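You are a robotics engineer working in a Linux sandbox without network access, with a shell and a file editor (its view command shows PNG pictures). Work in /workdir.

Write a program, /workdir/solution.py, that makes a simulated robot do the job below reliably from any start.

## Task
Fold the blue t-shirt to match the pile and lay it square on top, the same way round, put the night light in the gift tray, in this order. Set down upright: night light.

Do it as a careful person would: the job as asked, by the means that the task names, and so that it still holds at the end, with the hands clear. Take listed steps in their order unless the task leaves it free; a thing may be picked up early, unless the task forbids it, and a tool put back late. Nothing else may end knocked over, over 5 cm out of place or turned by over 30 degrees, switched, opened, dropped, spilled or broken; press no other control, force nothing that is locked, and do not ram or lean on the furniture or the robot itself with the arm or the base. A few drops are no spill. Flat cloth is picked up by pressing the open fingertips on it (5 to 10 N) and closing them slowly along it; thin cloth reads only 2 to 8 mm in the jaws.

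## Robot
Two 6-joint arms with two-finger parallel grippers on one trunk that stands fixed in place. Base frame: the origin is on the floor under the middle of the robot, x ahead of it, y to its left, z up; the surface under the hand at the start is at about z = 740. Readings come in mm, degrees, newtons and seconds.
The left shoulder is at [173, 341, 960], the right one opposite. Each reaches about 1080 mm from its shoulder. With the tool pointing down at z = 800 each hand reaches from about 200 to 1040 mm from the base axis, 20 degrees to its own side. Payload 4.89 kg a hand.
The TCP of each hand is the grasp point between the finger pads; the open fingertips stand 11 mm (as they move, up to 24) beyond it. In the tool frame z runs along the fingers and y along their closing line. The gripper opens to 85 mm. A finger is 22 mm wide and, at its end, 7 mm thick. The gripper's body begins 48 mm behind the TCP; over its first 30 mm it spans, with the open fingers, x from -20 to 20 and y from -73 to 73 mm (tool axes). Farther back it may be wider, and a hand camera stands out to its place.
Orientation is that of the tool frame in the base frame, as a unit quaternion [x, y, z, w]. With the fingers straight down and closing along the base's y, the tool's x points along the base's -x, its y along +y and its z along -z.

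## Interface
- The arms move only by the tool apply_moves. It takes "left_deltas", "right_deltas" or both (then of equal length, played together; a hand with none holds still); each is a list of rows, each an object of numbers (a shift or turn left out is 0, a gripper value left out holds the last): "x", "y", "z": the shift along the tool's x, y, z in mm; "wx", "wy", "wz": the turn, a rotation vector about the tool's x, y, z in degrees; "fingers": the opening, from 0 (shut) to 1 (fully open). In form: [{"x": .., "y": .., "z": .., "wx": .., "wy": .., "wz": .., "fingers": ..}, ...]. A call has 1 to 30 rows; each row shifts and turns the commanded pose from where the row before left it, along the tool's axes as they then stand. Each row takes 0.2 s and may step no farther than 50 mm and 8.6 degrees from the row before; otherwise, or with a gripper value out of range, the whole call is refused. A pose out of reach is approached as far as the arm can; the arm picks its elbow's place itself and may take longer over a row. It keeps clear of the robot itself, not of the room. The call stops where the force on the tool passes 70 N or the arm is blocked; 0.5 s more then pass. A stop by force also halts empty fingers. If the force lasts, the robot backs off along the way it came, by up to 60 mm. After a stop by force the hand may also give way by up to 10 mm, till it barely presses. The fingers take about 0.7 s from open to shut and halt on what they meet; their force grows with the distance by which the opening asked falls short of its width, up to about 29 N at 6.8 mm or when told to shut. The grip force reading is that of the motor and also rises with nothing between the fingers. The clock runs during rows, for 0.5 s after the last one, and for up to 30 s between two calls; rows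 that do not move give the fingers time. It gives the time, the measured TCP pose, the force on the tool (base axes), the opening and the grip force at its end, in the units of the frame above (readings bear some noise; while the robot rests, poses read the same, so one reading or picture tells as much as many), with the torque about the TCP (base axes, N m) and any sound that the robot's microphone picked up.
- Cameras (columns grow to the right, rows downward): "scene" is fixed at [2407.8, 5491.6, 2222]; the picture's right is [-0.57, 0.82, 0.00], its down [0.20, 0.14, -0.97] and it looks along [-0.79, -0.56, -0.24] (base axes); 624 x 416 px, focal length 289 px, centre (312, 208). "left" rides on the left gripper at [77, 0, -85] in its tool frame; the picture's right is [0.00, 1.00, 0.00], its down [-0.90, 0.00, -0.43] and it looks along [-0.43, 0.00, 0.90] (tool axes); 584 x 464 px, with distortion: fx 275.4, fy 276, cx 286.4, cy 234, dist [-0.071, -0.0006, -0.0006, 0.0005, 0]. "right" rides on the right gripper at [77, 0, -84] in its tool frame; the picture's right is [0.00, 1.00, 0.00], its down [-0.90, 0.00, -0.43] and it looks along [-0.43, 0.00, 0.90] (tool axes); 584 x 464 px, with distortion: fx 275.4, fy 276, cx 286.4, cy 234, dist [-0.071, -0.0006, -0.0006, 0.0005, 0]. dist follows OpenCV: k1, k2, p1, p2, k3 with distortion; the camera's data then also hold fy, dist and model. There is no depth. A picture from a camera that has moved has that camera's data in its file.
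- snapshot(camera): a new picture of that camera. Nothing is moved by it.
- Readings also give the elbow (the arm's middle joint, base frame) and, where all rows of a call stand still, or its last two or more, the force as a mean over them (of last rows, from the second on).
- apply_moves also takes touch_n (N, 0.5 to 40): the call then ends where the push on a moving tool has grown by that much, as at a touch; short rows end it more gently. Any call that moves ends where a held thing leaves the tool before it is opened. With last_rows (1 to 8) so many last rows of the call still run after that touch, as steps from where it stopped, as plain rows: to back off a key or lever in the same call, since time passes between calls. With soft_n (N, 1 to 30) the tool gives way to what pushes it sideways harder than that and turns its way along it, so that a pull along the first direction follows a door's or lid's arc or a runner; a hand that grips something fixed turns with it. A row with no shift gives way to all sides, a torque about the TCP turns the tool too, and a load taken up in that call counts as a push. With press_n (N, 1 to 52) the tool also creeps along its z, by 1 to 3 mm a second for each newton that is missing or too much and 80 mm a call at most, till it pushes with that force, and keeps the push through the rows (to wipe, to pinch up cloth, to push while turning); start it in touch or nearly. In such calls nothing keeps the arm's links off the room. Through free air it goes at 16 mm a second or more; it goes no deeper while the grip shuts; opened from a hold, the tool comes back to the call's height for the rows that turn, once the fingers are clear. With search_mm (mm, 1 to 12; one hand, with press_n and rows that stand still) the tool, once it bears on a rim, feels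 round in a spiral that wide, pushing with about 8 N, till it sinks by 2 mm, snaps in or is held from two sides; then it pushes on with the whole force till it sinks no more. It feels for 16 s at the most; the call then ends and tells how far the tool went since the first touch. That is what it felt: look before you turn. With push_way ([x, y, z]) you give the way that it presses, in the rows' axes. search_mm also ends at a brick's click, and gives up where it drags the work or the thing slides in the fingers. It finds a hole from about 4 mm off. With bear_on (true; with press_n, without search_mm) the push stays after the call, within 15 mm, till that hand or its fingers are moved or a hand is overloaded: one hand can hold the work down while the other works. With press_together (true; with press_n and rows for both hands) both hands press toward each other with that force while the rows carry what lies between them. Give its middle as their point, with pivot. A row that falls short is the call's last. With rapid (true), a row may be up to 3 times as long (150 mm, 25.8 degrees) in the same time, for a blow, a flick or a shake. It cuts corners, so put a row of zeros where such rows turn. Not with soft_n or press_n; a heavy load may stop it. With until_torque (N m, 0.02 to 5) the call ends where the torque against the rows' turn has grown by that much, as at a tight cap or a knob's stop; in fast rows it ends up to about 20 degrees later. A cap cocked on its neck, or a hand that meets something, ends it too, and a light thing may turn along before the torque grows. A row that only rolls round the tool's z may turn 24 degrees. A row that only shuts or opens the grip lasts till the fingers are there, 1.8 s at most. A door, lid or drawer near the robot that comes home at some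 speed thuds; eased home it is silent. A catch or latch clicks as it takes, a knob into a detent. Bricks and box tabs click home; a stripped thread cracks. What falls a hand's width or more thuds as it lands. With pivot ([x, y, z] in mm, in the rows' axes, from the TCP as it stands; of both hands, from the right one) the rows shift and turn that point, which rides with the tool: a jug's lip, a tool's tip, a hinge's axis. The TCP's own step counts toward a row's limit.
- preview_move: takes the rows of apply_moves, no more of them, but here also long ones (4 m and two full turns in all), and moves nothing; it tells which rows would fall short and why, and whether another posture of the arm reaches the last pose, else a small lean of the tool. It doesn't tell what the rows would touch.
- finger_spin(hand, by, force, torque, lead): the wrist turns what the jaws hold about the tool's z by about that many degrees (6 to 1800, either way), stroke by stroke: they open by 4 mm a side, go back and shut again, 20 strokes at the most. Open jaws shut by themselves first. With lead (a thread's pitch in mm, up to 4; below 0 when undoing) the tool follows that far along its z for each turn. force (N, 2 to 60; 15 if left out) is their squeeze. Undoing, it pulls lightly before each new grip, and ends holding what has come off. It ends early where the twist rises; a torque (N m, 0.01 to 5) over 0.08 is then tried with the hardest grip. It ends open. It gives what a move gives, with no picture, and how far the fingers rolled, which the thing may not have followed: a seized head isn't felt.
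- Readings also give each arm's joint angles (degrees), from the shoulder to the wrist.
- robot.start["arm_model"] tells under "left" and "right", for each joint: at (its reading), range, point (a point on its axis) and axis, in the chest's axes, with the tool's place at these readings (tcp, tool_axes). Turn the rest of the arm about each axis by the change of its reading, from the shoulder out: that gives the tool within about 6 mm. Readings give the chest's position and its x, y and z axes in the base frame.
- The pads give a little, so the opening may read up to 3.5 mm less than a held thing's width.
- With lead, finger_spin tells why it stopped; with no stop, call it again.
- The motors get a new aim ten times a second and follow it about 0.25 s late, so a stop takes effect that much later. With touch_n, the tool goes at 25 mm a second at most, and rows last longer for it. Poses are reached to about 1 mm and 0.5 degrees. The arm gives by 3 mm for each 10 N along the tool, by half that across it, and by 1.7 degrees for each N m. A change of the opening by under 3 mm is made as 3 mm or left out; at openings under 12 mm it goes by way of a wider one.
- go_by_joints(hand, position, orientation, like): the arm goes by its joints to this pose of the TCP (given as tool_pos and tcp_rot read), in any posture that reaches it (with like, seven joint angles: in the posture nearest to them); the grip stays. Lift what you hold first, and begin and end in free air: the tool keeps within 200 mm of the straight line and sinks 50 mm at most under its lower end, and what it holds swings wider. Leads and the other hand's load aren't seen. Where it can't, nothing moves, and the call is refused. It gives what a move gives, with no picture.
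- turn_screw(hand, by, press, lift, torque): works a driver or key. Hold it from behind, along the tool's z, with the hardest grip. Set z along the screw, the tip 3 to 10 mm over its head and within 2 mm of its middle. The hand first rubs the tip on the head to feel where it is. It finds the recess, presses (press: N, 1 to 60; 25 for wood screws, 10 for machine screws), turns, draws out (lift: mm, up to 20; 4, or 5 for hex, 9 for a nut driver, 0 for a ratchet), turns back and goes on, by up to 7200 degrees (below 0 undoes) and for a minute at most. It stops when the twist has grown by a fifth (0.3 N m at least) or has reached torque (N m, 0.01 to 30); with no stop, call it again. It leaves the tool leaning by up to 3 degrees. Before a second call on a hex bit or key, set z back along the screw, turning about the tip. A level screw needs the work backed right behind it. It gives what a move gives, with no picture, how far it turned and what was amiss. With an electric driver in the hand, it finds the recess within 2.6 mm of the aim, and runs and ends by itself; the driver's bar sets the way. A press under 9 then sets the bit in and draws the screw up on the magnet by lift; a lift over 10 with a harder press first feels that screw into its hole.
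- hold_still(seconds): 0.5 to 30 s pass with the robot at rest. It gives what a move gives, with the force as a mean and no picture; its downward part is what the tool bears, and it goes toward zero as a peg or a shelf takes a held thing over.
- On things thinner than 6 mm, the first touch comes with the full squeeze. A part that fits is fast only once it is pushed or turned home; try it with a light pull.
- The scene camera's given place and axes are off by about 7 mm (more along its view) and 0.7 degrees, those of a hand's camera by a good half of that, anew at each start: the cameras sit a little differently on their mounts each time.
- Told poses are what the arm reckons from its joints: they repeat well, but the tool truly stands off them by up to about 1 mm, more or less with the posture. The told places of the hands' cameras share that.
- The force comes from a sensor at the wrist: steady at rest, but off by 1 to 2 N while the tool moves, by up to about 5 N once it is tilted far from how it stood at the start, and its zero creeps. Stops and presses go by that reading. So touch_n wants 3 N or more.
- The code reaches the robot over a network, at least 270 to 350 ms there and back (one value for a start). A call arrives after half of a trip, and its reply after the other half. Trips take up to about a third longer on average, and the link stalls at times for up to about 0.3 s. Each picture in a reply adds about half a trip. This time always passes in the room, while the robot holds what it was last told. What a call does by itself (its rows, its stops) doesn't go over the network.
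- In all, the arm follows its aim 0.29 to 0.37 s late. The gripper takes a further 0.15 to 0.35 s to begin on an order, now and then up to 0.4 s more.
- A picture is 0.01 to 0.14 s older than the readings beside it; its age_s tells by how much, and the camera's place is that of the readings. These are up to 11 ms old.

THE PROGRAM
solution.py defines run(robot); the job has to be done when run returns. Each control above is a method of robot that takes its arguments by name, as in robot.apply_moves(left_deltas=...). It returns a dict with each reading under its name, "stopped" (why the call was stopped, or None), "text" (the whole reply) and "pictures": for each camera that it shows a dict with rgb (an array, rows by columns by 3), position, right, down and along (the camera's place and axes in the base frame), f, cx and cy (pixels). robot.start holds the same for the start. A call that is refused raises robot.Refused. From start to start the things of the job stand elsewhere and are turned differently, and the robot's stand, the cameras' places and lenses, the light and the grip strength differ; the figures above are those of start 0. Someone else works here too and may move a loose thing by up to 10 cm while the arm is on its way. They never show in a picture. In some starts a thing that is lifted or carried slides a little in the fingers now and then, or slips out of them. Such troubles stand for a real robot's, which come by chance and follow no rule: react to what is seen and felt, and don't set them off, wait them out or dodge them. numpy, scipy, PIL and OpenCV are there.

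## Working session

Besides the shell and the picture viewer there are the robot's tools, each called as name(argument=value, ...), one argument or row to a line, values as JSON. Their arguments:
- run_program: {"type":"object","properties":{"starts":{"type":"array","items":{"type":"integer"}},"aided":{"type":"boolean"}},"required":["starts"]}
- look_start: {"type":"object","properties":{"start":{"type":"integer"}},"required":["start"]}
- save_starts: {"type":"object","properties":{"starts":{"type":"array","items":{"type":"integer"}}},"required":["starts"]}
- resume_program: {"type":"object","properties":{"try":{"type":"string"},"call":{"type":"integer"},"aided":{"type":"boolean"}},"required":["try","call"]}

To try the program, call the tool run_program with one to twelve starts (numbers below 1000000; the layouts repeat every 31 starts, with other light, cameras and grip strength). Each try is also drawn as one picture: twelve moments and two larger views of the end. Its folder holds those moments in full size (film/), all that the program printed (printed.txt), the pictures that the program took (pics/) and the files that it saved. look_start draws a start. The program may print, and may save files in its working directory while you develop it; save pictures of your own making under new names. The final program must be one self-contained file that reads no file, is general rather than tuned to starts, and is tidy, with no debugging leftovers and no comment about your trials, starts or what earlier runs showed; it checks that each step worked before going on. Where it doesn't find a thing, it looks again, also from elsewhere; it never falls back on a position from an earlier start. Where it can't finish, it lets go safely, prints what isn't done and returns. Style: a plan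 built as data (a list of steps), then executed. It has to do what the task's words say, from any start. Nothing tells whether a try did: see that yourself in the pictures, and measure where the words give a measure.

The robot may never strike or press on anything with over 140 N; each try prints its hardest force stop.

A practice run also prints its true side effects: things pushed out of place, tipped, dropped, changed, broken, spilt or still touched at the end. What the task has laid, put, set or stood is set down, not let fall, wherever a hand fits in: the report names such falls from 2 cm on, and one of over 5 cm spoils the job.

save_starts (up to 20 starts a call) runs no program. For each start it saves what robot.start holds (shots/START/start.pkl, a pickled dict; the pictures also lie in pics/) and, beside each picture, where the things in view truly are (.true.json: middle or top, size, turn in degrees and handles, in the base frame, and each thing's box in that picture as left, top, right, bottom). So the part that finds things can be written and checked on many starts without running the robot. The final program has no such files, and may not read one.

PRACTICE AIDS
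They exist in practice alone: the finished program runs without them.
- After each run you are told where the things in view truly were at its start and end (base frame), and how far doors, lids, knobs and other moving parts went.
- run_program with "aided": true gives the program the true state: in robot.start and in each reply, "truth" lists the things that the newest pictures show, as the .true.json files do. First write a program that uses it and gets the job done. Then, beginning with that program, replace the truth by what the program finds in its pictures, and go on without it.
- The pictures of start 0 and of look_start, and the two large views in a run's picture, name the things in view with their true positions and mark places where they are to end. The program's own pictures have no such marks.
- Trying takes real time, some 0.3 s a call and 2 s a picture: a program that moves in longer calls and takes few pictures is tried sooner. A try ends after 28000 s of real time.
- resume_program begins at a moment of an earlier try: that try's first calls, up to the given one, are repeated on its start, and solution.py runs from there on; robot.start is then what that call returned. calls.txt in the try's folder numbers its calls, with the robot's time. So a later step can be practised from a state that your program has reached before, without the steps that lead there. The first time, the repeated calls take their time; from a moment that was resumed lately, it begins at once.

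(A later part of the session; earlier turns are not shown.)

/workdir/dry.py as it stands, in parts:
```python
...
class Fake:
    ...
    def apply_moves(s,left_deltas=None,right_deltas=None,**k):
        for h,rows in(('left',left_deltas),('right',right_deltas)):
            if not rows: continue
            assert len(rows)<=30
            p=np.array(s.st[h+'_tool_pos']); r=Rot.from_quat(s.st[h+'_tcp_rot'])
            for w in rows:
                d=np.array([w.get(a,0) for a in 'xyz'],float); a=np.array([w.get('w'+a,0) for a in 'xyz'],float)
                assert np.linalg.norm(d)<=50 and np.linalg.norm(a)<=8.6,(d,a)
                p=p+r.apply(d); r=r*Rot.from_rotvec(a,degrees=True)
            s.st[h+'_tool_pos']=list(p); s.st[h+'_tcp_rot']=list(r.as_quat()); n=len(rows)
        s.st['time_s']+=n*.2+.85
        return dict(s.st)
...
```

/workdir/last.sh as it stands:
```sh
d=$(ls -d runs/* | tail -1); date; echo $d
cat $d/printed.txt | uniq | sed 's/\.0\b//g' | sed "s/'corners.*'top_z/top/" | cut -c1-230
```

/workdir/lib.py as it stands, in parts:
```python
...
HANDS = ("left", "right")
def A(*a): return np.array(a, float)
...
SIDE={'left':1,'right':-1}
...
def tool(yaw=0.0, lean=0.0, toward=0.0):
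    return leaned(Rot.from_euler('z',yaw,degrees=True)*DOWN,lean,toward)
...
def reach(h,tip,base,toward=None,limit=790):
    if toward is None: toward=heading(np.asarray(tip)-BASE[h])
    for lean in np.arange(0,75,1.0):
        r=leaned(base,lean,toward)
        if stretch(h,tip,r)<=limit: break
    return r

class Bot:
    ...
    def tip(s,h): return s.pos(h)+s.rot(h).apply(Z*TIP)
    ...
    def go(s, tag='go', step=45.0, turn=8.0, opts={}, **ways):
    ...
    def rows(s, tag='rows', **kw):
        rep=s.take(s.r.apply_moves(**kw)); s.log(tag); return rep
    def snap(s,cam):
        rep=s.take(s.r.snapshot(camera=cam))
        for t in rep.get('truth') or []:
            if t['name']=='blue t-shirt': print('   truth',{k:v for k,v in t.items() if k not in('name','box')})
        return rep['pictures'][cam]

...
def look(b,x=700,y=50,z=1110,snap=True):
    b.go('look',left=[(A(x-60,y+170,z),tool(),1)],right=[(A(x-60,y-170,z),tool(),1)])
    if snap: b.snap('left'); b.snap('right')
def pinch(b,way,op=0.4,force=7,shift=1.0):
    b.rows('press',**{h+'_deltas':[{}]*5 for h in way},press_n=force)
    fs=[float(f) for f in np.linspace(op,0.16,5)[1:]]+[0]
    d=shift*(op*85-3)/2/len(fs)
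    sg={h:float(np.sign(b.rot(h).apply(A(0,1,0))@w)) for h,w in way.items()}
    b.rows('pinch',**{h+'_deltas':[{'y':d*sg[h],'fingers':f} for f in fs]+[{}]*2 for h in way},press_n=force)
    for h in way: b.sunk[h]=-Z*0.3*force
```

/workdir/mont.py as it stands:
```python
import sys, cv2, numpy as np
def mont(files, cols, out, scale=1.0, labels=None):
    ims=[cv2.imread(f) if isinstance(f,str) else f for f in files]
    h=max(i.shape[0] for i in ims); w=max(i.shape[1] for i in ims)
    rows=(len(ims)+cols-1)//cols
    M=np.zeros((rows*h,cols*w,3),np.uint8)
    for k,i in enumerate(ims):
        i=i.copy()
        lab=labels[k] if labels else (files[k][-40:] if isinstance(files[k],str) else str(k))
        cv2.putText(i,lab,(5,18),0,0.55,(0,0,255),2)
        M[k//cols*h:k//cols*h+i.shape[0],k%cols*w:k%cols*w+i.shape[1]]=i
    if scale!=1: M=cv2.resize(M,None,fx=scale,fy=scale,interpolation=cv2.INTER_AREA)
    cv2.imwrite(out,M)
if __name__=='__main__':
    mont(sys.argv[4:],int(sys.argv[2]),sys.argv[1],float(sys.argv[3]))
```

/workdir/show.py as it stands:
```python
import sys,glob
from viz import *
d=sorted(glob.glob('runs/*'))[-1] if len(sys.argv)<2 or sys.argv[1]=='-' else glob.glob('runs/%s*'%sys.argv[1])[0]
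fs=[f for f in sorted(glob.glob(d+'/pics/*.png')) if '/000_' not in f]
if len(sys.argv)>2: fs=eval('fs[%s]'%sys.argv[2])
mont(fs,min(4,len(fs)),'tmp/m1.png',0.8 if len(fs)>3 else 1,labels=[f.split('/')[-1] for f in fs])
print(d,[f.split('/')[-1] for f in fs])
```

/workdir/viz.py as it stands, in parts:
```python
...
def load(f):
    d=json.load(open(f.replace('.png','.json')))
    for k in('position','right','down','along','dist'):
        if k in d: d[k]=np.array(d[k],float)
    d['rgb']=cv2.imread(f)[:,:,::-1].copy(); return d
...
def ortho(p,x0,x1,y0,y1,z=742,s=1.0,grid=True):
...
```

View /workdir/tmp/m1.png

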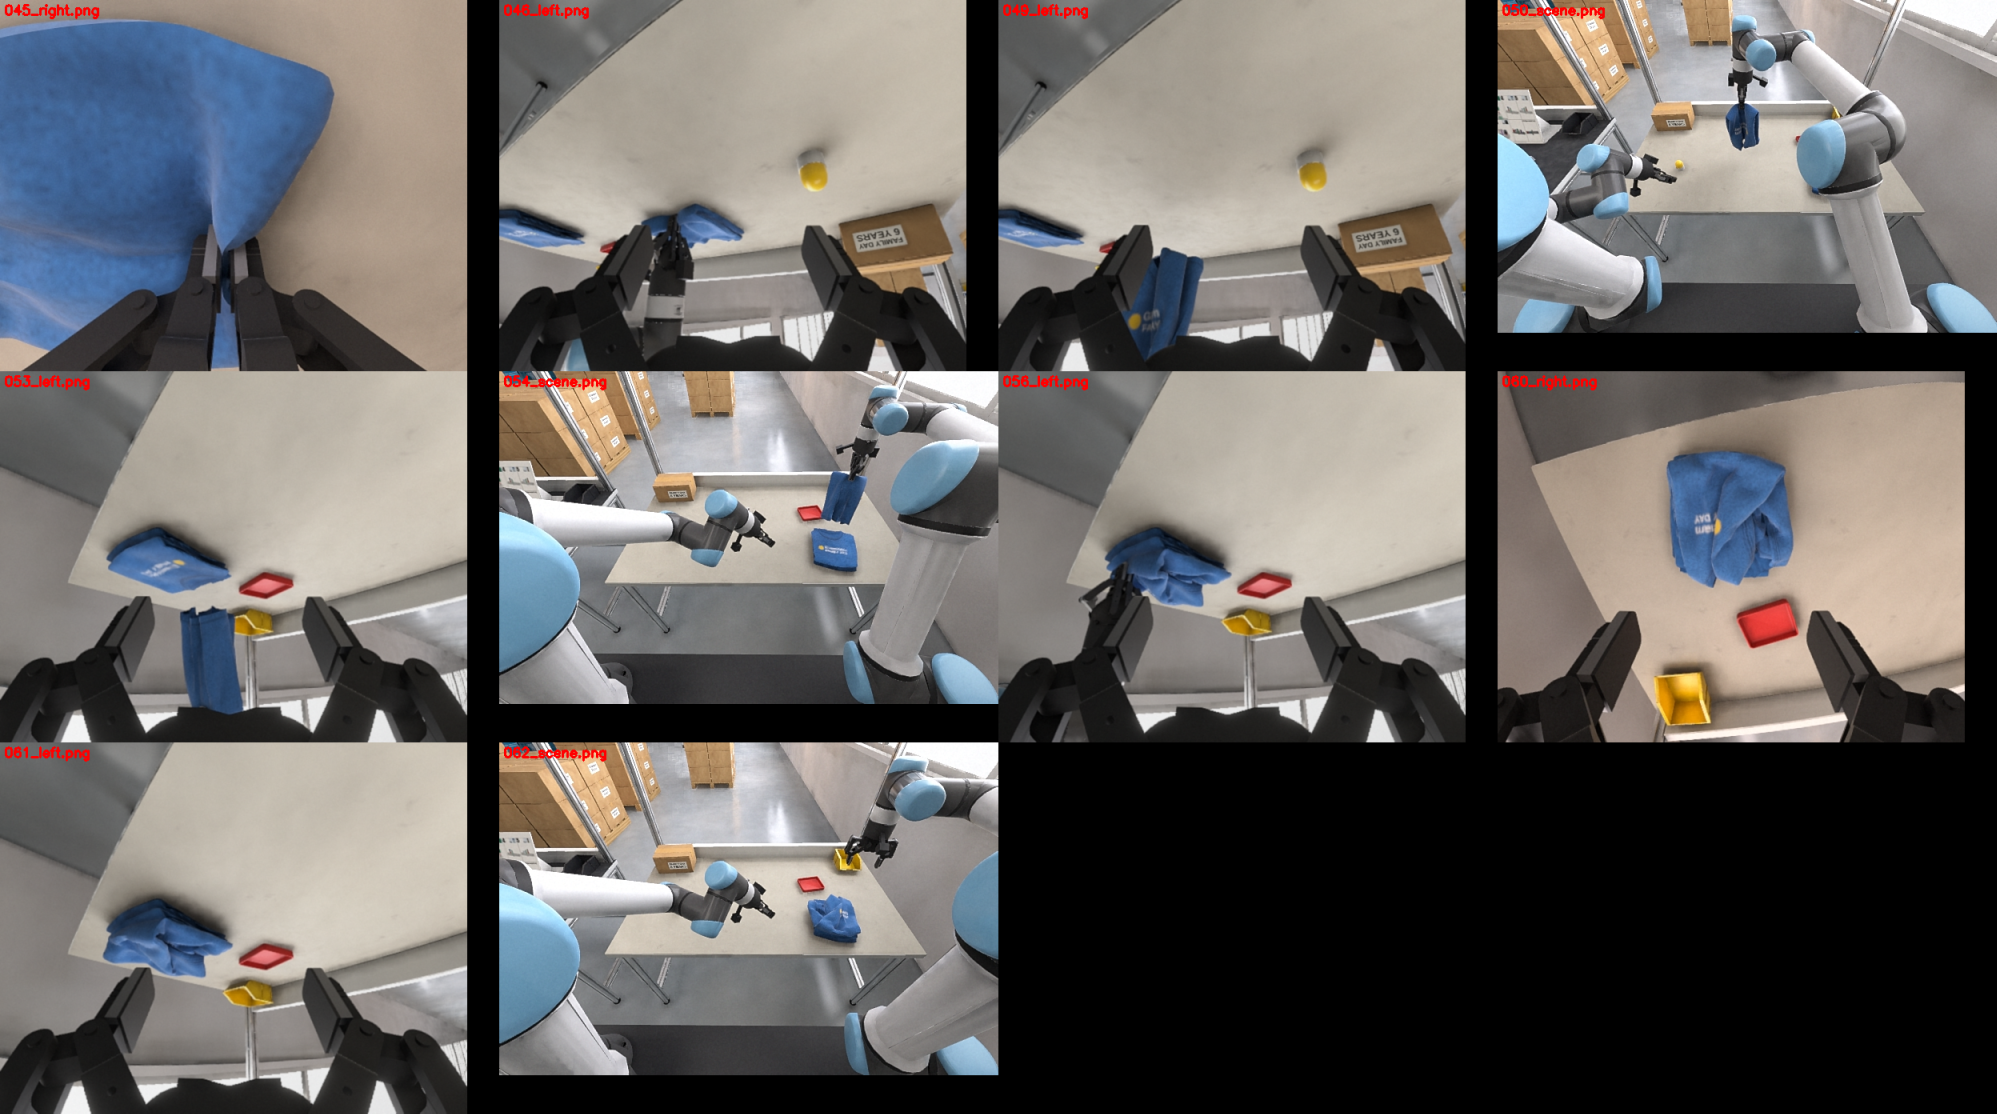

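```bash
cd /workdir; cat > e5.py <<'E'
def run(robot):
    b=Bot(robot)
    c=A(852,38,740); R=tool(-90)
    b.go('over',left=[(c+Z*120,reach('left',c+Z*120,R),1),(c+Z*10,R,1)],right=[(A(620,-230,1000),tool(50),1)]*2)
    b.rows('press',left_deltas=[{}]*8,press_n=4)
    b.snap('right')
    d=R.inv().apply(A(-15,0,0))
    b.rows('slide',left_deltas=[dict(x=d[0],y=d[1])]*8,press_n=4)
    b.snap('right')
    b.rows('twist',left_deltas=[dict(wz=-10)]*9,press_n=4)
    b.snap('right')
    b.rows('twist',left_deltas=[dict(wz=-10)]*9,press_n=4)
    b.snap('right')
    b.go('up',left=[(b.tip('left')+Z*100,None)])
    look(b,730)
E
cat lib.py e5.py > solution.py; python3 dry.py 3 2>&1 | tail -1
```

```text
AssertionError: (array([0., 0., 0.]), array([  0.,   0., -10.]))
```

resume_program(
  try="runs/006_start3",
  call=28,
  aided=true,
)

```text
start 3: the program ran to its end; ended at 86 s after 13 calls; force stops 0; side effects: none; picture: runs/009_start3/film.png
truly, at the start (base frame, mm): blue t-shirt middle [750.0, 48.0, 742.0], its own corners (two of the hem, then the upper outer ends) [[482.0, -121.0, 742.0], [500.0, 243.0, 742.0], [890.0, 316.0, 743.0], [863.0, -232.0, 743.0]], the middle of its top edge [974.0, 37.0, 742.0], 100% lying open; night light middle [707.0, 368.0, 768.0], turned 87.0 degrees; works tray top [910.0, -342.0, 744.0], turned -80.0 degrees; folded blue t-shirt middle [637.0, -393.0, 771.0], turned -101.0 degrees; folded blue t-shirt middle [633.0, -406.0, 750.0], turned -104.0 degrees
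truly, at the end (base frame, mm): blue t-shirt middle [738.0, 35.0, 752.0], its own corners (two of the hem, then the upper outer ends) [[621.0, 88.0, 746.0], [619.0, 5.0, 745.0], [716.0, 71.0, 762.0], [715.0, -7.0, 754.0]], the middle of its top edge [617.0, 42.0, 742.0], 26% lying open; night light middle [707.0, 368.0, 768.0], turned 87.0 degrees; works tray top [910.0, -342.0, 744.0], turned -80.0 degrees
 F[1. 1. 0.] w85.1 g0
   truth {'centre': [848.0, 38.0, 751.0], 'corners': [[964.0, 131.0, 748.0], [749.0, 137.0, 745.0], [745.0, -54.0, 765.0], [965.0, -58.0, 754.0]], 'top_z': 775.0, 'own_corners': [[967.0, -9.0, 746.0], [963.0, 77.0, 745.0], [873.0, 7.0, 757.0], [868.0, 80.0, 754.0]], 'lies_open': 0.25, 'neck': [967.0, 39.0, 742.0]}
slide    t=72.8 r=38  | L [733.  37. 737.] F[ 2. -0.  3.] w85.1 g1 | R [ 619. -230.  999.] F[0. 1. 0.] w85.1 g0
   truth {'centre': [728.0, 38.0, 751.0], 'corners': [[845.0, 131.0, 749.0], [630.0, 137.0, 745.0], [625.0, -54.0, 765.0], [847.0, -56.0, 755.0]], 'top_z': 775.0, 'own_corners': [[848.0, -6.0, 746.0], [844.0, 76.0, 745.0], [754.0, 6.0, 758.0], [748.0, 80.0, 754.0]], 'lies_open': 0.26, 'neck': [848.0, 39.0, 742.0]}
twist    t=76.2 r=62  | L [733.  37. 736.] F[1. 0. 5.] w85.1 g1 | R [ 619. -230.  999.] F[1. 1. 0.] w85.1 g0
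   truth {'centre': [731.0, 32.0, 751.0], 'corners': [[832.0, 145.0, 754.0], [643.0, 153.0, 749.0], [628.0, -62.0, 748.0], [817.0, -77.0, 765.0]], 'top_z': 775.0, 'own_corners': [[781.0, 149.0, 746.0], [698.0, 150.0, 745.0], [765.0, 55.0, 760.0], [690.0, 54.0, 754.0]], 'lies_open': 0.26, 'neck': [735.0, 152.0, 742.0]}
twist    t=79.5 r=89  | L [733.  37. 737.] F[ 1. -0.  4.] w85.1 g1 | R [ 619. -230.  999.] F[0. 1. 1.] w85.1 g0
   truth {'centre': [738.0, 35.0, 751.0], 'corners': [[849.0, 120.0, 764.0], [628.0, 141.0, 765.0], [615.0, -50.0, 749.0], [830.0, -69.0, 749.0]], 'top_z': 775.0, 'own_corners': [[621.0, 88.0, 746.0], [619.0, 5.0, 745.0], [716.0, 70.0, 761.0], [716.0, -6.0, 754.0]], 'lies_open': 0.25, 'neck': [617.0, 42.0, 742.0]}
up gap172 st677 t=81.7 r=101  | L [733.  38. 835.] F[ 0. -0.  0.] w84.8 g0 | R [ 619. -230.  999.] F[1. 1. 1.] w85.1 g0
look gap153 st702 t=85.1 r=103  | L [ 669.  220. 1110.] F[-0. -0. -0.] w84.8 g0 | R [ 670. -120. 1110.] F[0. 1. 0.] w85.1 g0
   truth {'centre': [738.0, 35.0, 752.0], 'corners': [[849.0, 121.0, 763.0], [628.0, 142.0, 764.0], [615.0, -51.0, 748.0], [831.0, -70.0, 745.0]], 'top_z': 774.0, 'own_corners': [[621.0, 88.0, 746.0], [619.0, 5.0, 745.0], [716.0, 71.0, 762.0], [715.0, -7.0, 754.0]], 'lies_open': 0.26, 'neck': [617.0, 42.0, 742.0]}
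   truth {'centre': [738.0, 35.0, 752.0], 'corners': [[849.0, 121.0, 763.0], [628.0, 142.0, 764.0], [615.0, -51.0, 748.0], [831.0, -70.0, 745.0]], 'top_z': 774.0, 'own_corners': [[621.0, 88.0, 746.0], [619.0, 5.0, 745.0], [716.0, 71.0, 762.0], [715.0, -7.0, 754.0]], 'lies_open': 0.26, 'neck': [617.0, 42.0, 742.0]}
```

```bash
cd /workdir; python3 show.py - 1:; sh last.sh | grep -v truth; tail -2 $(ls -d runs/* | tail -1)/calls.txt
```

```text
runs/009_start3 ['044_right.png', '046_right.png', '049_right.png', '051_right.png', '055_left.png', '056_right.png']
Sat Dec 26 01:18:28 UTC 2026
runs/009_start3
over gap184 st787 t=67.1 r=4  | L [854.  37. 751.] F[ 0.  0. -0.] w84.8 g0 | R [ 619. -230.  999.] F[1. 1. 1.] w85.1 g0
press    t=69.7 r=17  | L [854.  37. 740.] F[0. 0. 1.] w84.8 g0 | R [ 619. -230.  999.] F[1. 1. 0.] w85.1 g0
slide    t=72.8 r=38  | L [733.  37. 737.] F[ 2. -0.  3.] w85.1 g1 | R [ 619. -230.  999.] F[0. 1. 0.] w85.1 g0
twist    t=76.2 r=62  | L [733.  37. 736.] F[1. 0. 5.] w85.1 g1 | R [ 619. -230.  999.] F[1. 1. 0.] w85.1 g0
twist    t=79.5 r=89  | L [733.  37. 737.] F[ 1. -0.  4.] w85.1 g1 | R [ 619. -230.  999.] F[0. 1. 1.] w85.1 g0
up gap172 st677 t=81.7 r=101  | L [733.  38. 835.] F[ 0. -0.  0.] w84.8 g0 | R [ 619. -230.  999.] F[1. 1. 1.] w85.1 g0
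look gap153 st702 t=85.1 r=103  | L [ 669.  220. 1110.] F[-0. -0. -0.] w84.8 g0 | R [ 670. -120. 1110.] F[0. 1. 0.] w85.1 g0
40 85.4 s snapshot
41 86.0 s snapshot
```

View /workdir/tmp/m1.png

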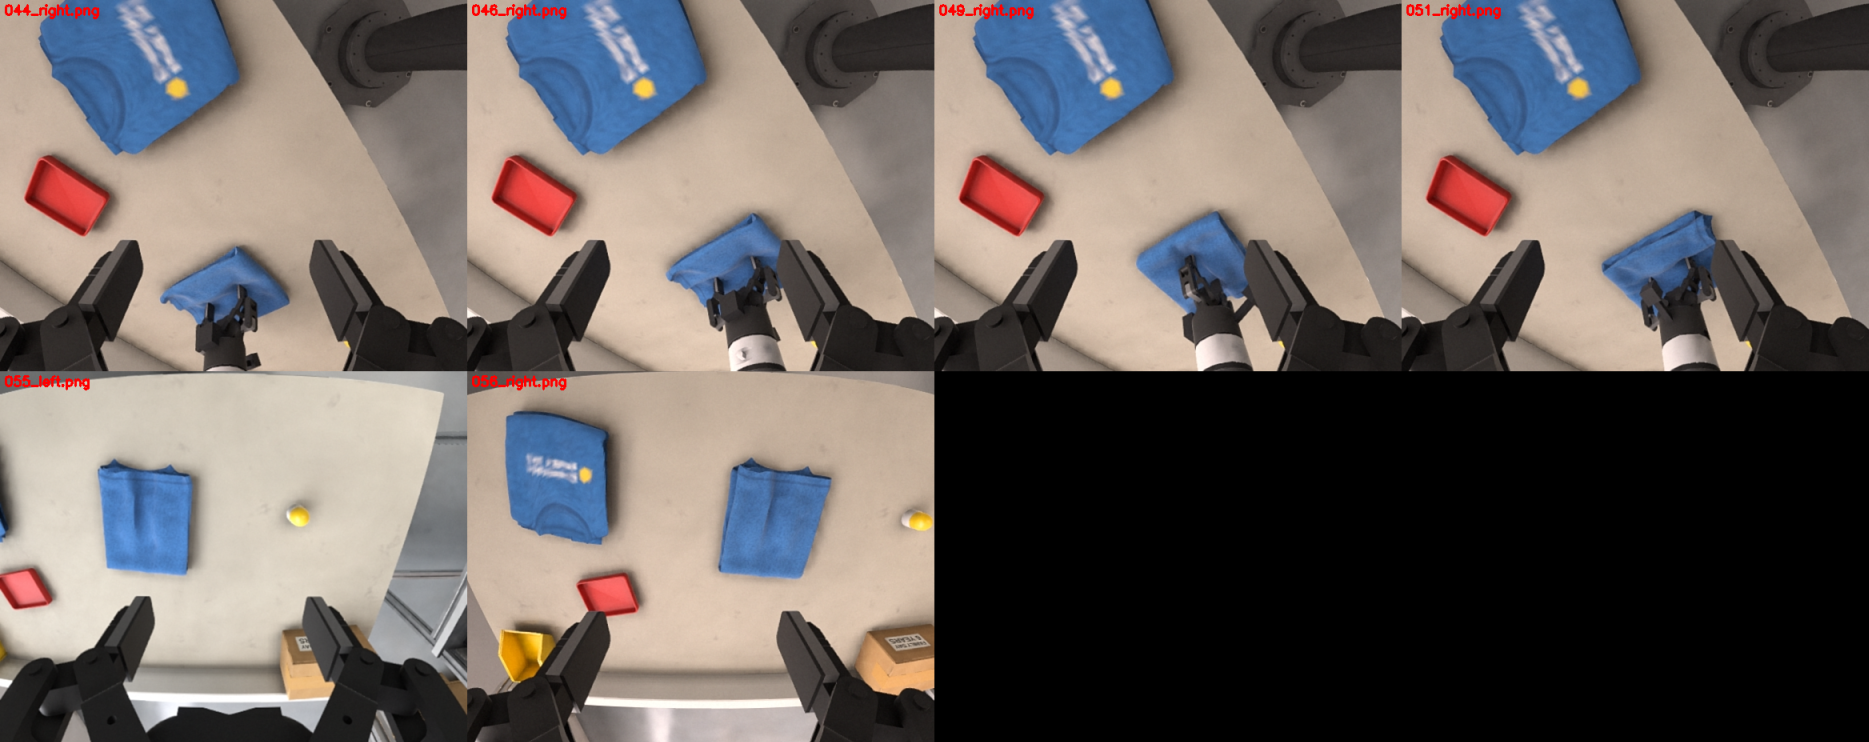

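```bash
cd /workdir; sed -i 's/np.linalg.norm(a)<=8.6/(np.linalg.norm(a)<=8.6 or np.linalg.norm(a[:2])+np.linalg.norm(d)==0)/' dry.py; cat > e6.py <<'E'
def dirv(a): return A(np.cos(np.radians(a)),np.sin(np.radians(a)),0)
def run(robot):
    b=Bot(robot)
    yaw=-4; u=dirv(yaw); v=np.cross(Z,u); e=A(843,27,740); W=76
    R={'left':tool(yaw-90),'right':tool(yaw+90)}
    op=0.5
    G={h:e+v*SIDE[h]*W for h in HANDS}
    RR={h:reach(h,G[h],R[h],yaw-90*SIDE[h]) for h in HANDS}
    b.go('over',**{h:[(G[h]-u*7+Z*100,RR[h],op),(G[h]-u*7+Z*12,RR[h],op)] for h in HANDS})
    pinch(b,{h:-u for h in HANDS},op=op,force=8)
    b.snap('right'); b.snap('left')
    b.go('lift',step=35,**{h:[(p,reach(h,p,R[h]),0) for p in (G[h]-u*35+Z*50,G[h]-u*90+Z*170,G[h]-u*160+Z*250,G[h]-u*170+Z*320)] for h in HANDS})
    b.snap('scene')
    c=A(637,-393,781); yaw=-11; u=dirv(yaw); v=np.cross(Z,u)
    R={'left':tool(yaw-90),'right':tool(yaw+90)}
    def way(pts): return {h:[(p,reach(h,p,R[h]),0) for p in [c+u*a+v*SIDE[h]*W+Z*z for a,z in pts]] for h in HANDS}
    b.go('carry',step=35,**way([(135,270)]))
    b.snap('scene')
    b.go('lay',step=25,**way([(135,225),(80,170),(-20,85),(-100,15)]))
    b.snap('left'); b.snap('right')
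    b.rows('open',right_deltas=[{'fingers':0.3}],left_deltas=[{'fingers':0.3}])
    w=way([(-120,15),(-125,100)])
    b.go('away',**{h:[x[:2] for x in w[h]] for h in HANDS})
    b.go('look',right=[(c-u*40+Z*300,tool(yaw),1)],left=[(A(560,-50,950),tool(-70,10,-70),1)])
    b.snap('right'); b.snap('left'); b.snap('scene')
E
cat lib.py e6.py > solution.py; python3 dry.py 3 2>&1 | tail -1
```

```text
3 ok over gap60 st759 lift gap60 st728 carry gap65 st788 lay gap60 st790 away gap60 st767 look gap76 st749
```

resume_program(
  try="runs/009_start3",
  call=41,
  aided=true,
)

```text
start 3: the program ran to its end; ended at 120 s after 18 calls; force stops 0; side effects: none; picture: runs/010_start3/film.png
truly, at the start (base frame, mm): blue t-shirt middle [750.0, 48.0, 742.0], its own corners (two of the hem, then the upper outer ends) [[482.0, -121.0, 742.0], [500.0, 243.0, 742.0], [890.0, 316.0, 743.0], [863.0, -232.0, 743.0]], the middle of its top edge [974.0, 37.0, 742.0], 100% lying open; night light middle [707.0, 368.0, 768.0], turned 87.0 degrees; works tray top [910.0, -342.0, 744.0], turned -80.0 degrees; folded blue t-shirt middle [637.0, -393.0, 771.0], turned -101.0 degrees; folded blue t-shirt middle [633.0, -406.0, 750.0], turned -104.0 degrees
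truly, at the end (base frame, mm): blue t-shirt middle [625.0, -393.0, 796.0], its own corners (two of the hem, then the upper outer ends) [[730.0, -365.0, 793.0], [690.0, -478.0, 798.0], [664.0, -359.0, 789.0], [650.0, -448.0, 812.0]], the middle of its top edge [747.0, -428.0, 783.0], 27% lying open; night light middle [707.0, 368.0, 768.0], turned 87.0 degrees; works tray top [910.0, -342.0, 744.0], turned -80.0 degrees; folded blue t-shirt middle [634.0, -392.0, 771.0], turned -102.0 degrees; folded blue t-shirt middle [630.0, -405.0, 750.0], turned -104.0 degrees
0.] w5.6 g28
   truth {'centre': [770.0, -421.0, 956.0], 'corners': [[836.0, -340.0, 856.0], [767.0, -330.0, 848.0], [697.0, -496.0, 863.0], [768.0, -513.0, 975.0]], 'top_z': 1072.0, 'own_corners': [[768.0, -374.0, 841.0], [743.0, -467.0, 834.0], [767.0, -377.0, 926.0], [764.0, -463.0, 920.0]], 'lies_open': 0.07, 'neck': [779.0, -422.0, 827.0]}
lay gap60 st790 t=109.3 r=158  | L [ 554. -299.  798.] F[ 1. -1.  2.] w6.1 g28 | R [ 526. -448.  798.] F[2. 0. 3.] w5.6 g28
   truth {'centre': [625.0, -393.0, 797.0], 'corners': [[766.0, -328.0, 797.0], [555.0, -281.0, 794.0], [519.0, -469.0, 802.0], [724.0, -510.0, 785.0]], 'top_z': 823.0, 'own_corners': [[729.0, -365.0, 794.0], [689.0, -478.0, 800.0], [664.0, -359.0, 790.0], [648.0, -449.0, 812.0]], 'lies_open': 0.25, 'neck': [746.0, -429.0, 783.0]}
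   truth {'centre': [625.0, -393.0, 797.0], 'corners': [[766.0, -328.0, 797.0], [555.0, -281.0, 794.0], [519.0, -469.0, 802.0], [724.0, -510.0, 785.0]], 'top_z': 823.0, 'own_corners': [[729.0, -365.0, 794.0], [689.0, -478.0, 800.0], [664.0, -359.0, 790.0], [648.0, -449.0, 812.0]], 'lies_open': 0.25, 'neck': [746.0, -429.0, 783.0]}
open     t=112.9 r=192  | L [ 553. -299.  797.] F[ 0. -1.  0.] w25.9 g0 | R [ 524. -449.  796.] F[0. 2. 0.] w25.6 g0
away gap60 st767 t=114.6 r=201  | L [ 529. -294.  881.] F[ 0. -0. -0.] w25.9 g0 | R [ 499. -444.  880.] F[0. 0. 1.] w25.6 g0
look gap76 st750 t=118.0 r=203  | L [560. -50. 950.] F[ 0. -0.  1.] w85.1 g0 | R [ 598. -386. 1081.] F[0. 1. 1.] w85.1 g0
   truth {'centre': [625.0, -393.0, 796.0], 'corners': [[766.0, -326.0, 797.0], [546.0, -280.0, 789.0], [501.0, -464.0, 799.0], [725.0, -510.0, 784.0]], 'top_z': 824.0, 'own_corners': [[730.0, -365.0, 793.0], [690.0, -478.0, 798.0], [664.0, -359.0, 789.0], [650.0, -448.0, 812.0]], 'lies_open': 0.27, 'neck': [747.0, -428.0, 783.0]}
   truth {'centre': [625.0, -393.0, 796.0], 'corners': [[766.0, -326.0, 797.0], [546.0, -280.0, 789.0], [501.0, -464.0, 799.0], [725.0, -510.0, 784.0]], 'top_z': 824.0, 'own_corners': [[730.0, -365.0, 793.0], [690.0, -478.0, 798.0], [664.0, -359.0, 789.0], [650.0, -448.0, 812.0]], 'lies_open': 0.27, 'neck': [747.0, -428.0, 783.0]}
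   truth {'centre': [625.0, -393.0, 796.0], 'corners': [[766.0, -326.0, 797.0], [546.0, -280.0, 789.0], [501.0, -464.0, 799.0], [725.0, -510.0, 784.0]], 'top_z': 824.0, 'own_corners': [[730.0, -365.0, 793.0], [690.0, -478.0, 798.0], [664.0, -359.0, 789.0], [650.0, -448.0, 812.0]], 'lies_open': 0.27, 'neck': [747.0, -428.0, 783.0]}
```

```bash
cd /workdir; python3 show.py - 1:; sh last.sh | grep -v truth; tail -2 $(ls -d runs/* | tail -1)/calls.txt
```

```text
runs/010_start3 ['062_right.png', '063_left.png', '066_scene.png', '068_scene.png', '070_left.png', '071_right.png', '076_right.png', '077_left.png', '078_scene.png']
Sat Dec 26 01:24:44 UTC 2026
runs/010_start3
over gap60 st759 t=90 r=4  | L [842. 104. 752.] F[ 1. -0.  1.] w43.2 g0 | R [830. -46. 752.] F[0. 0. 1.] w42.9 g1
press    t=92 r=18  | L [843. 104. 747.] F[-0. -0.  6.] w43.2 g1 | R [830. -46. 747.] F[1. 0. 5.] w43.2 g0
pinch    t=94.4 r=39  | L [824. 105. 749.] F[ 2. -1.  8.] w6.7 g31 | R [811. -44. 750.] F[3. 1. 8.] w6.1 g28
lift gap60 st728 t=99.1 r=81  | L [ 678.  113. 1058.] F[ 0. -1. -0.] w6.4 g30 | R [ 667.  -36. 1058.] F[ 1.  0. -0.] w5.6 g29
carry gap62 st788 t=104.4 r=115  | L [ 786. -343. 1048.] F[-1.  1.  2.] w6.1 g28 | R [ 755. -493. 1052.] F[0. 2. 0.] w5.6 g28
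lay gap60 st790 t=109.3 r=158  | L [ 554. -299.  798.] F[ 1. -1.  2.] w6.1 g28 | R [ 526. -448.  798.] F[2. 0. 3.] w5.6 g28
open     t=112.9 r=192  | L [ 553. -299.  797.] F[ 0. -1.  0.] w25.9 g0 | R [ 524. -449.  796.] F[0. 2. 0.] w25.6 g0
away gap60 st767 t=114.6 r=201  | L [ 529. -294.  881.] F[ 0. -0. -0.] w25.9 g0 | R [ 499. -444.  880.] F[0. 0. 1.] w25.6 g0
look gap76 st750 t=118 r=203  | L [560. -50. 950.] F[ 0. -0.  1.] w85.1 g0 | R [ 598. -386. 1081.] F[0. 1. 1.] w85.1 g0
58 118.8 s snapshot
59 119.3 s snapshot
```

View /workdir/tmp/m1.png

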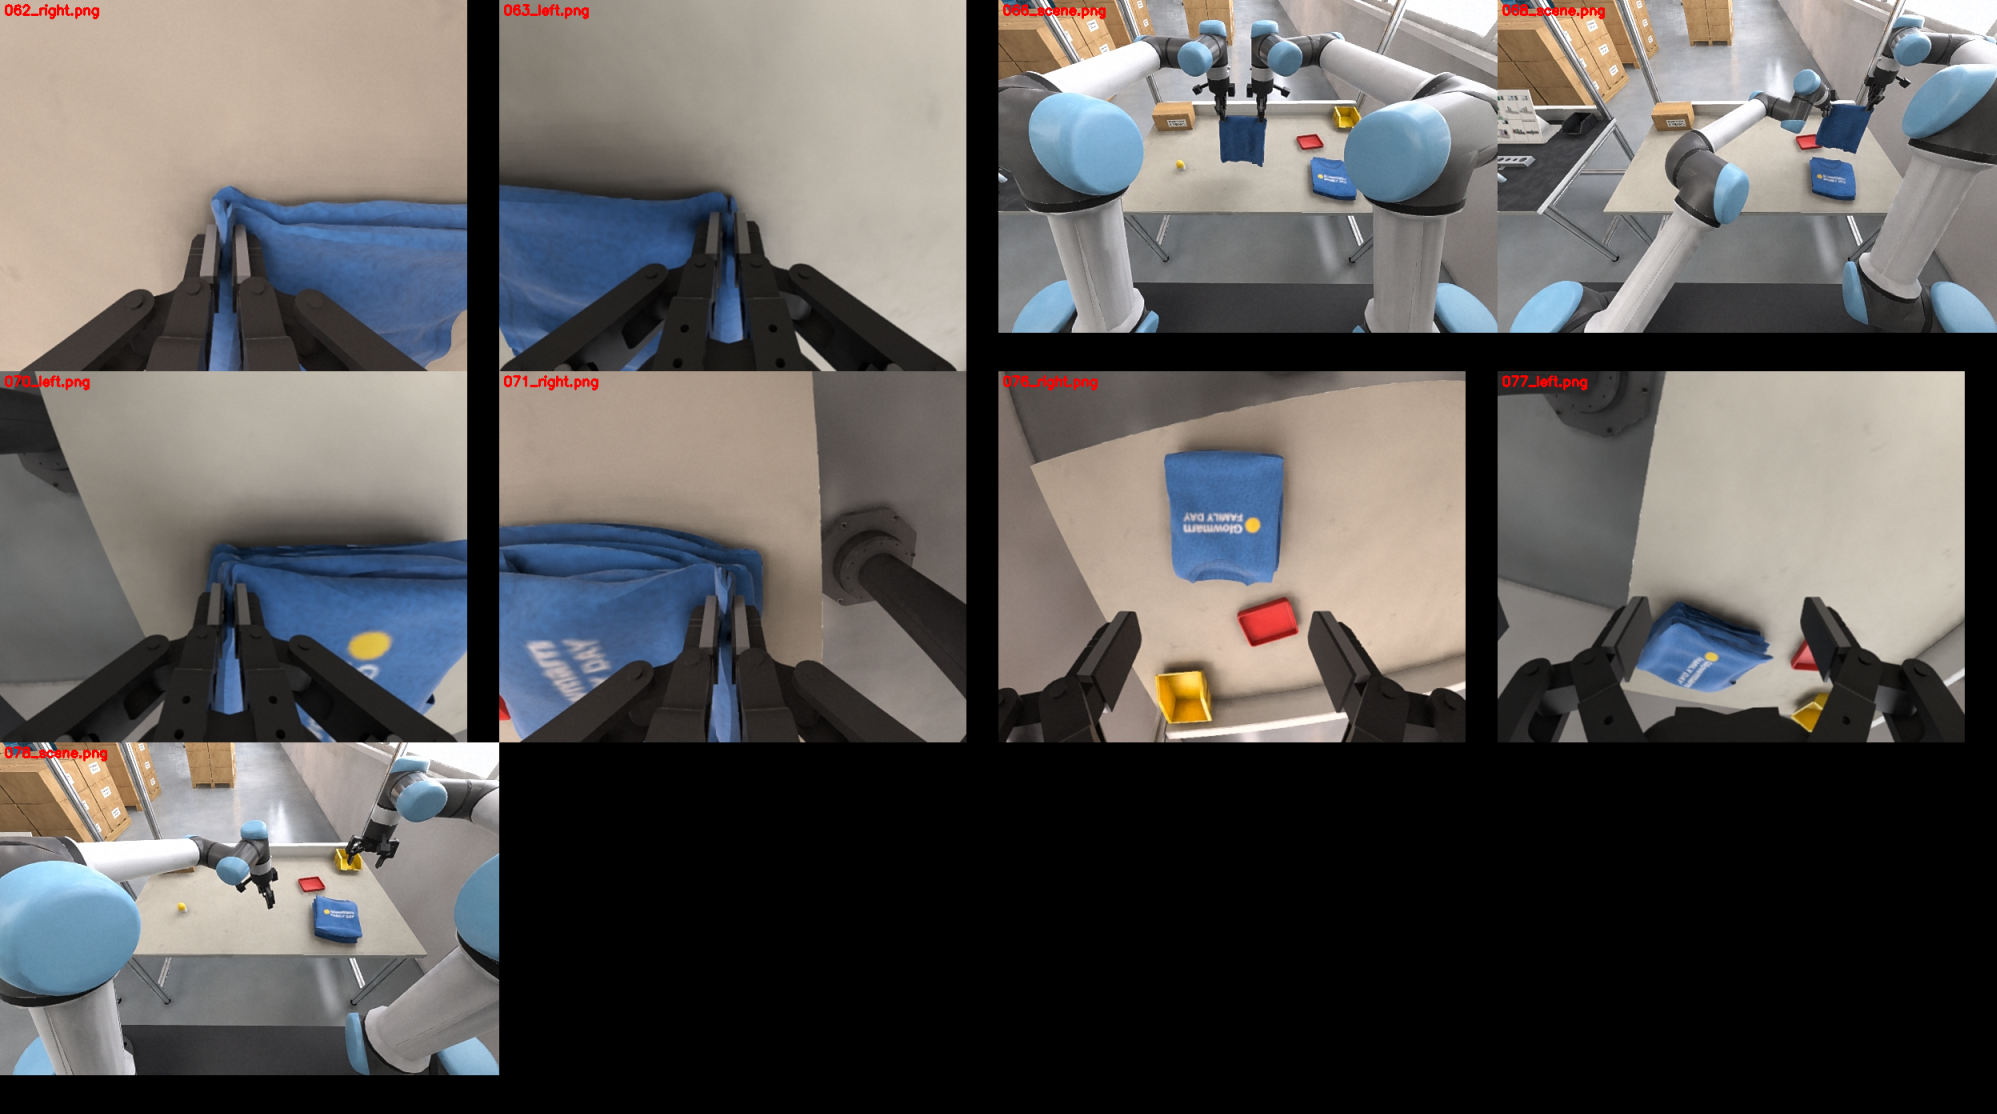

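```bash
cd /workdir; python3 - <<'E'
from viz import *
a=ortho(load('runs/010_start3/pics/076_right.png'),470,820,-560,-230,s=2,z=805)
b=ortho(load('runs/009_start3/pics/044_right.png'),470,820,-560,-230,s=2,z=778)
c=cv2.imread('runs/010_start3/pics/077_left.png')[250:440,140:400]; c=cv2.resize(c,None,fx=2.5,fy=2.5,interpolation=cv2.INTER_CUBIC)
mont([a,b,c],3,'tmp/m1.png')
E
ls runs/010_start3/film
```

```text
00_62s.png
01_70s.png
02_76s.png
03_82s.png
04_90s.png
05_95s.png
06_95s.png
07_99s.png
08_105s.png
09_113s.png
10_119s.png
11_120s.png
```

View /workdir/tmp/m1.png

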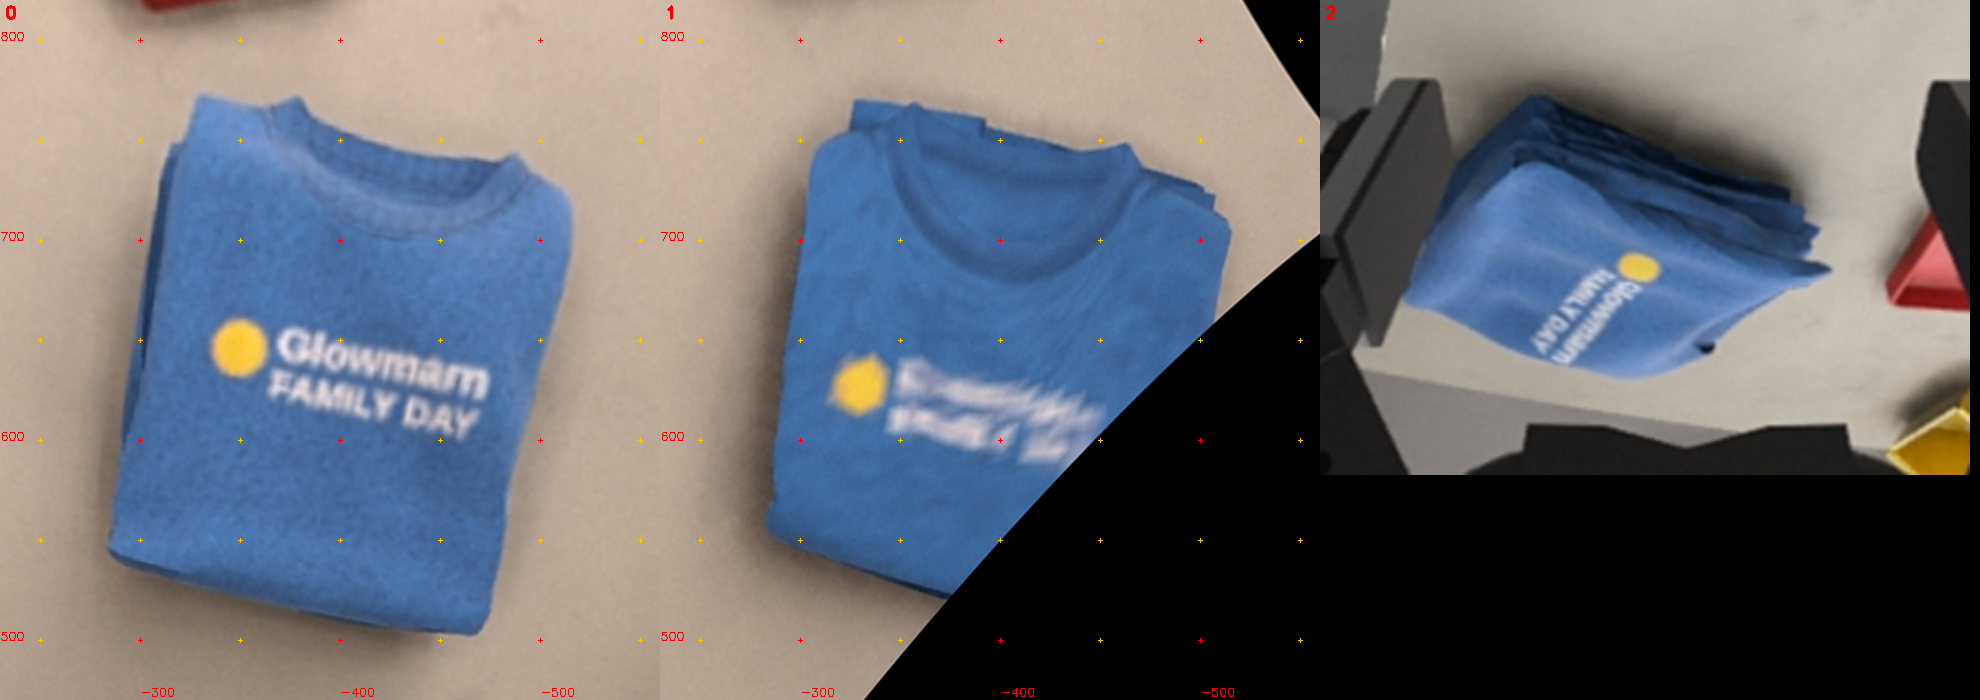

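```bash
cd /workdir; python3 - <<'E'
from viz import *
a=ortho(load('runs/006_start3/pics/020_left.png'),460,1010,-100,200,s=1.6,z=750)
b=ortho(load('runs/006_start3/pics/021_right.png'),460,1010,-100,200,s=1.6,z=750)
c=cv2.imread('runs/008_start3/pics/046_left.png')[170:260,350:440]; c=cv2.resize(c,None,fx=5,fy=5,interpolation=cv2.INTER_CUBIC)
d=cv2.imread('runs/004_start3/pics/029_right.png')[340:430,430:520]; d=cv2.resize(d,None,fx=5,fy=5,interpolation=cv2.INTER_CUBIC)
e=cv2.imread('shots/13/pics/000_left.png')[270:380,260:370]; e=cv2.resize(e,None,fx=4,fy=4,interpolation=cv2.INTER_CUBIC)
mont([a,b,np.vstack([c,d]),e],4,'tmp/m1.png')
E
```

```text
(no output)
```

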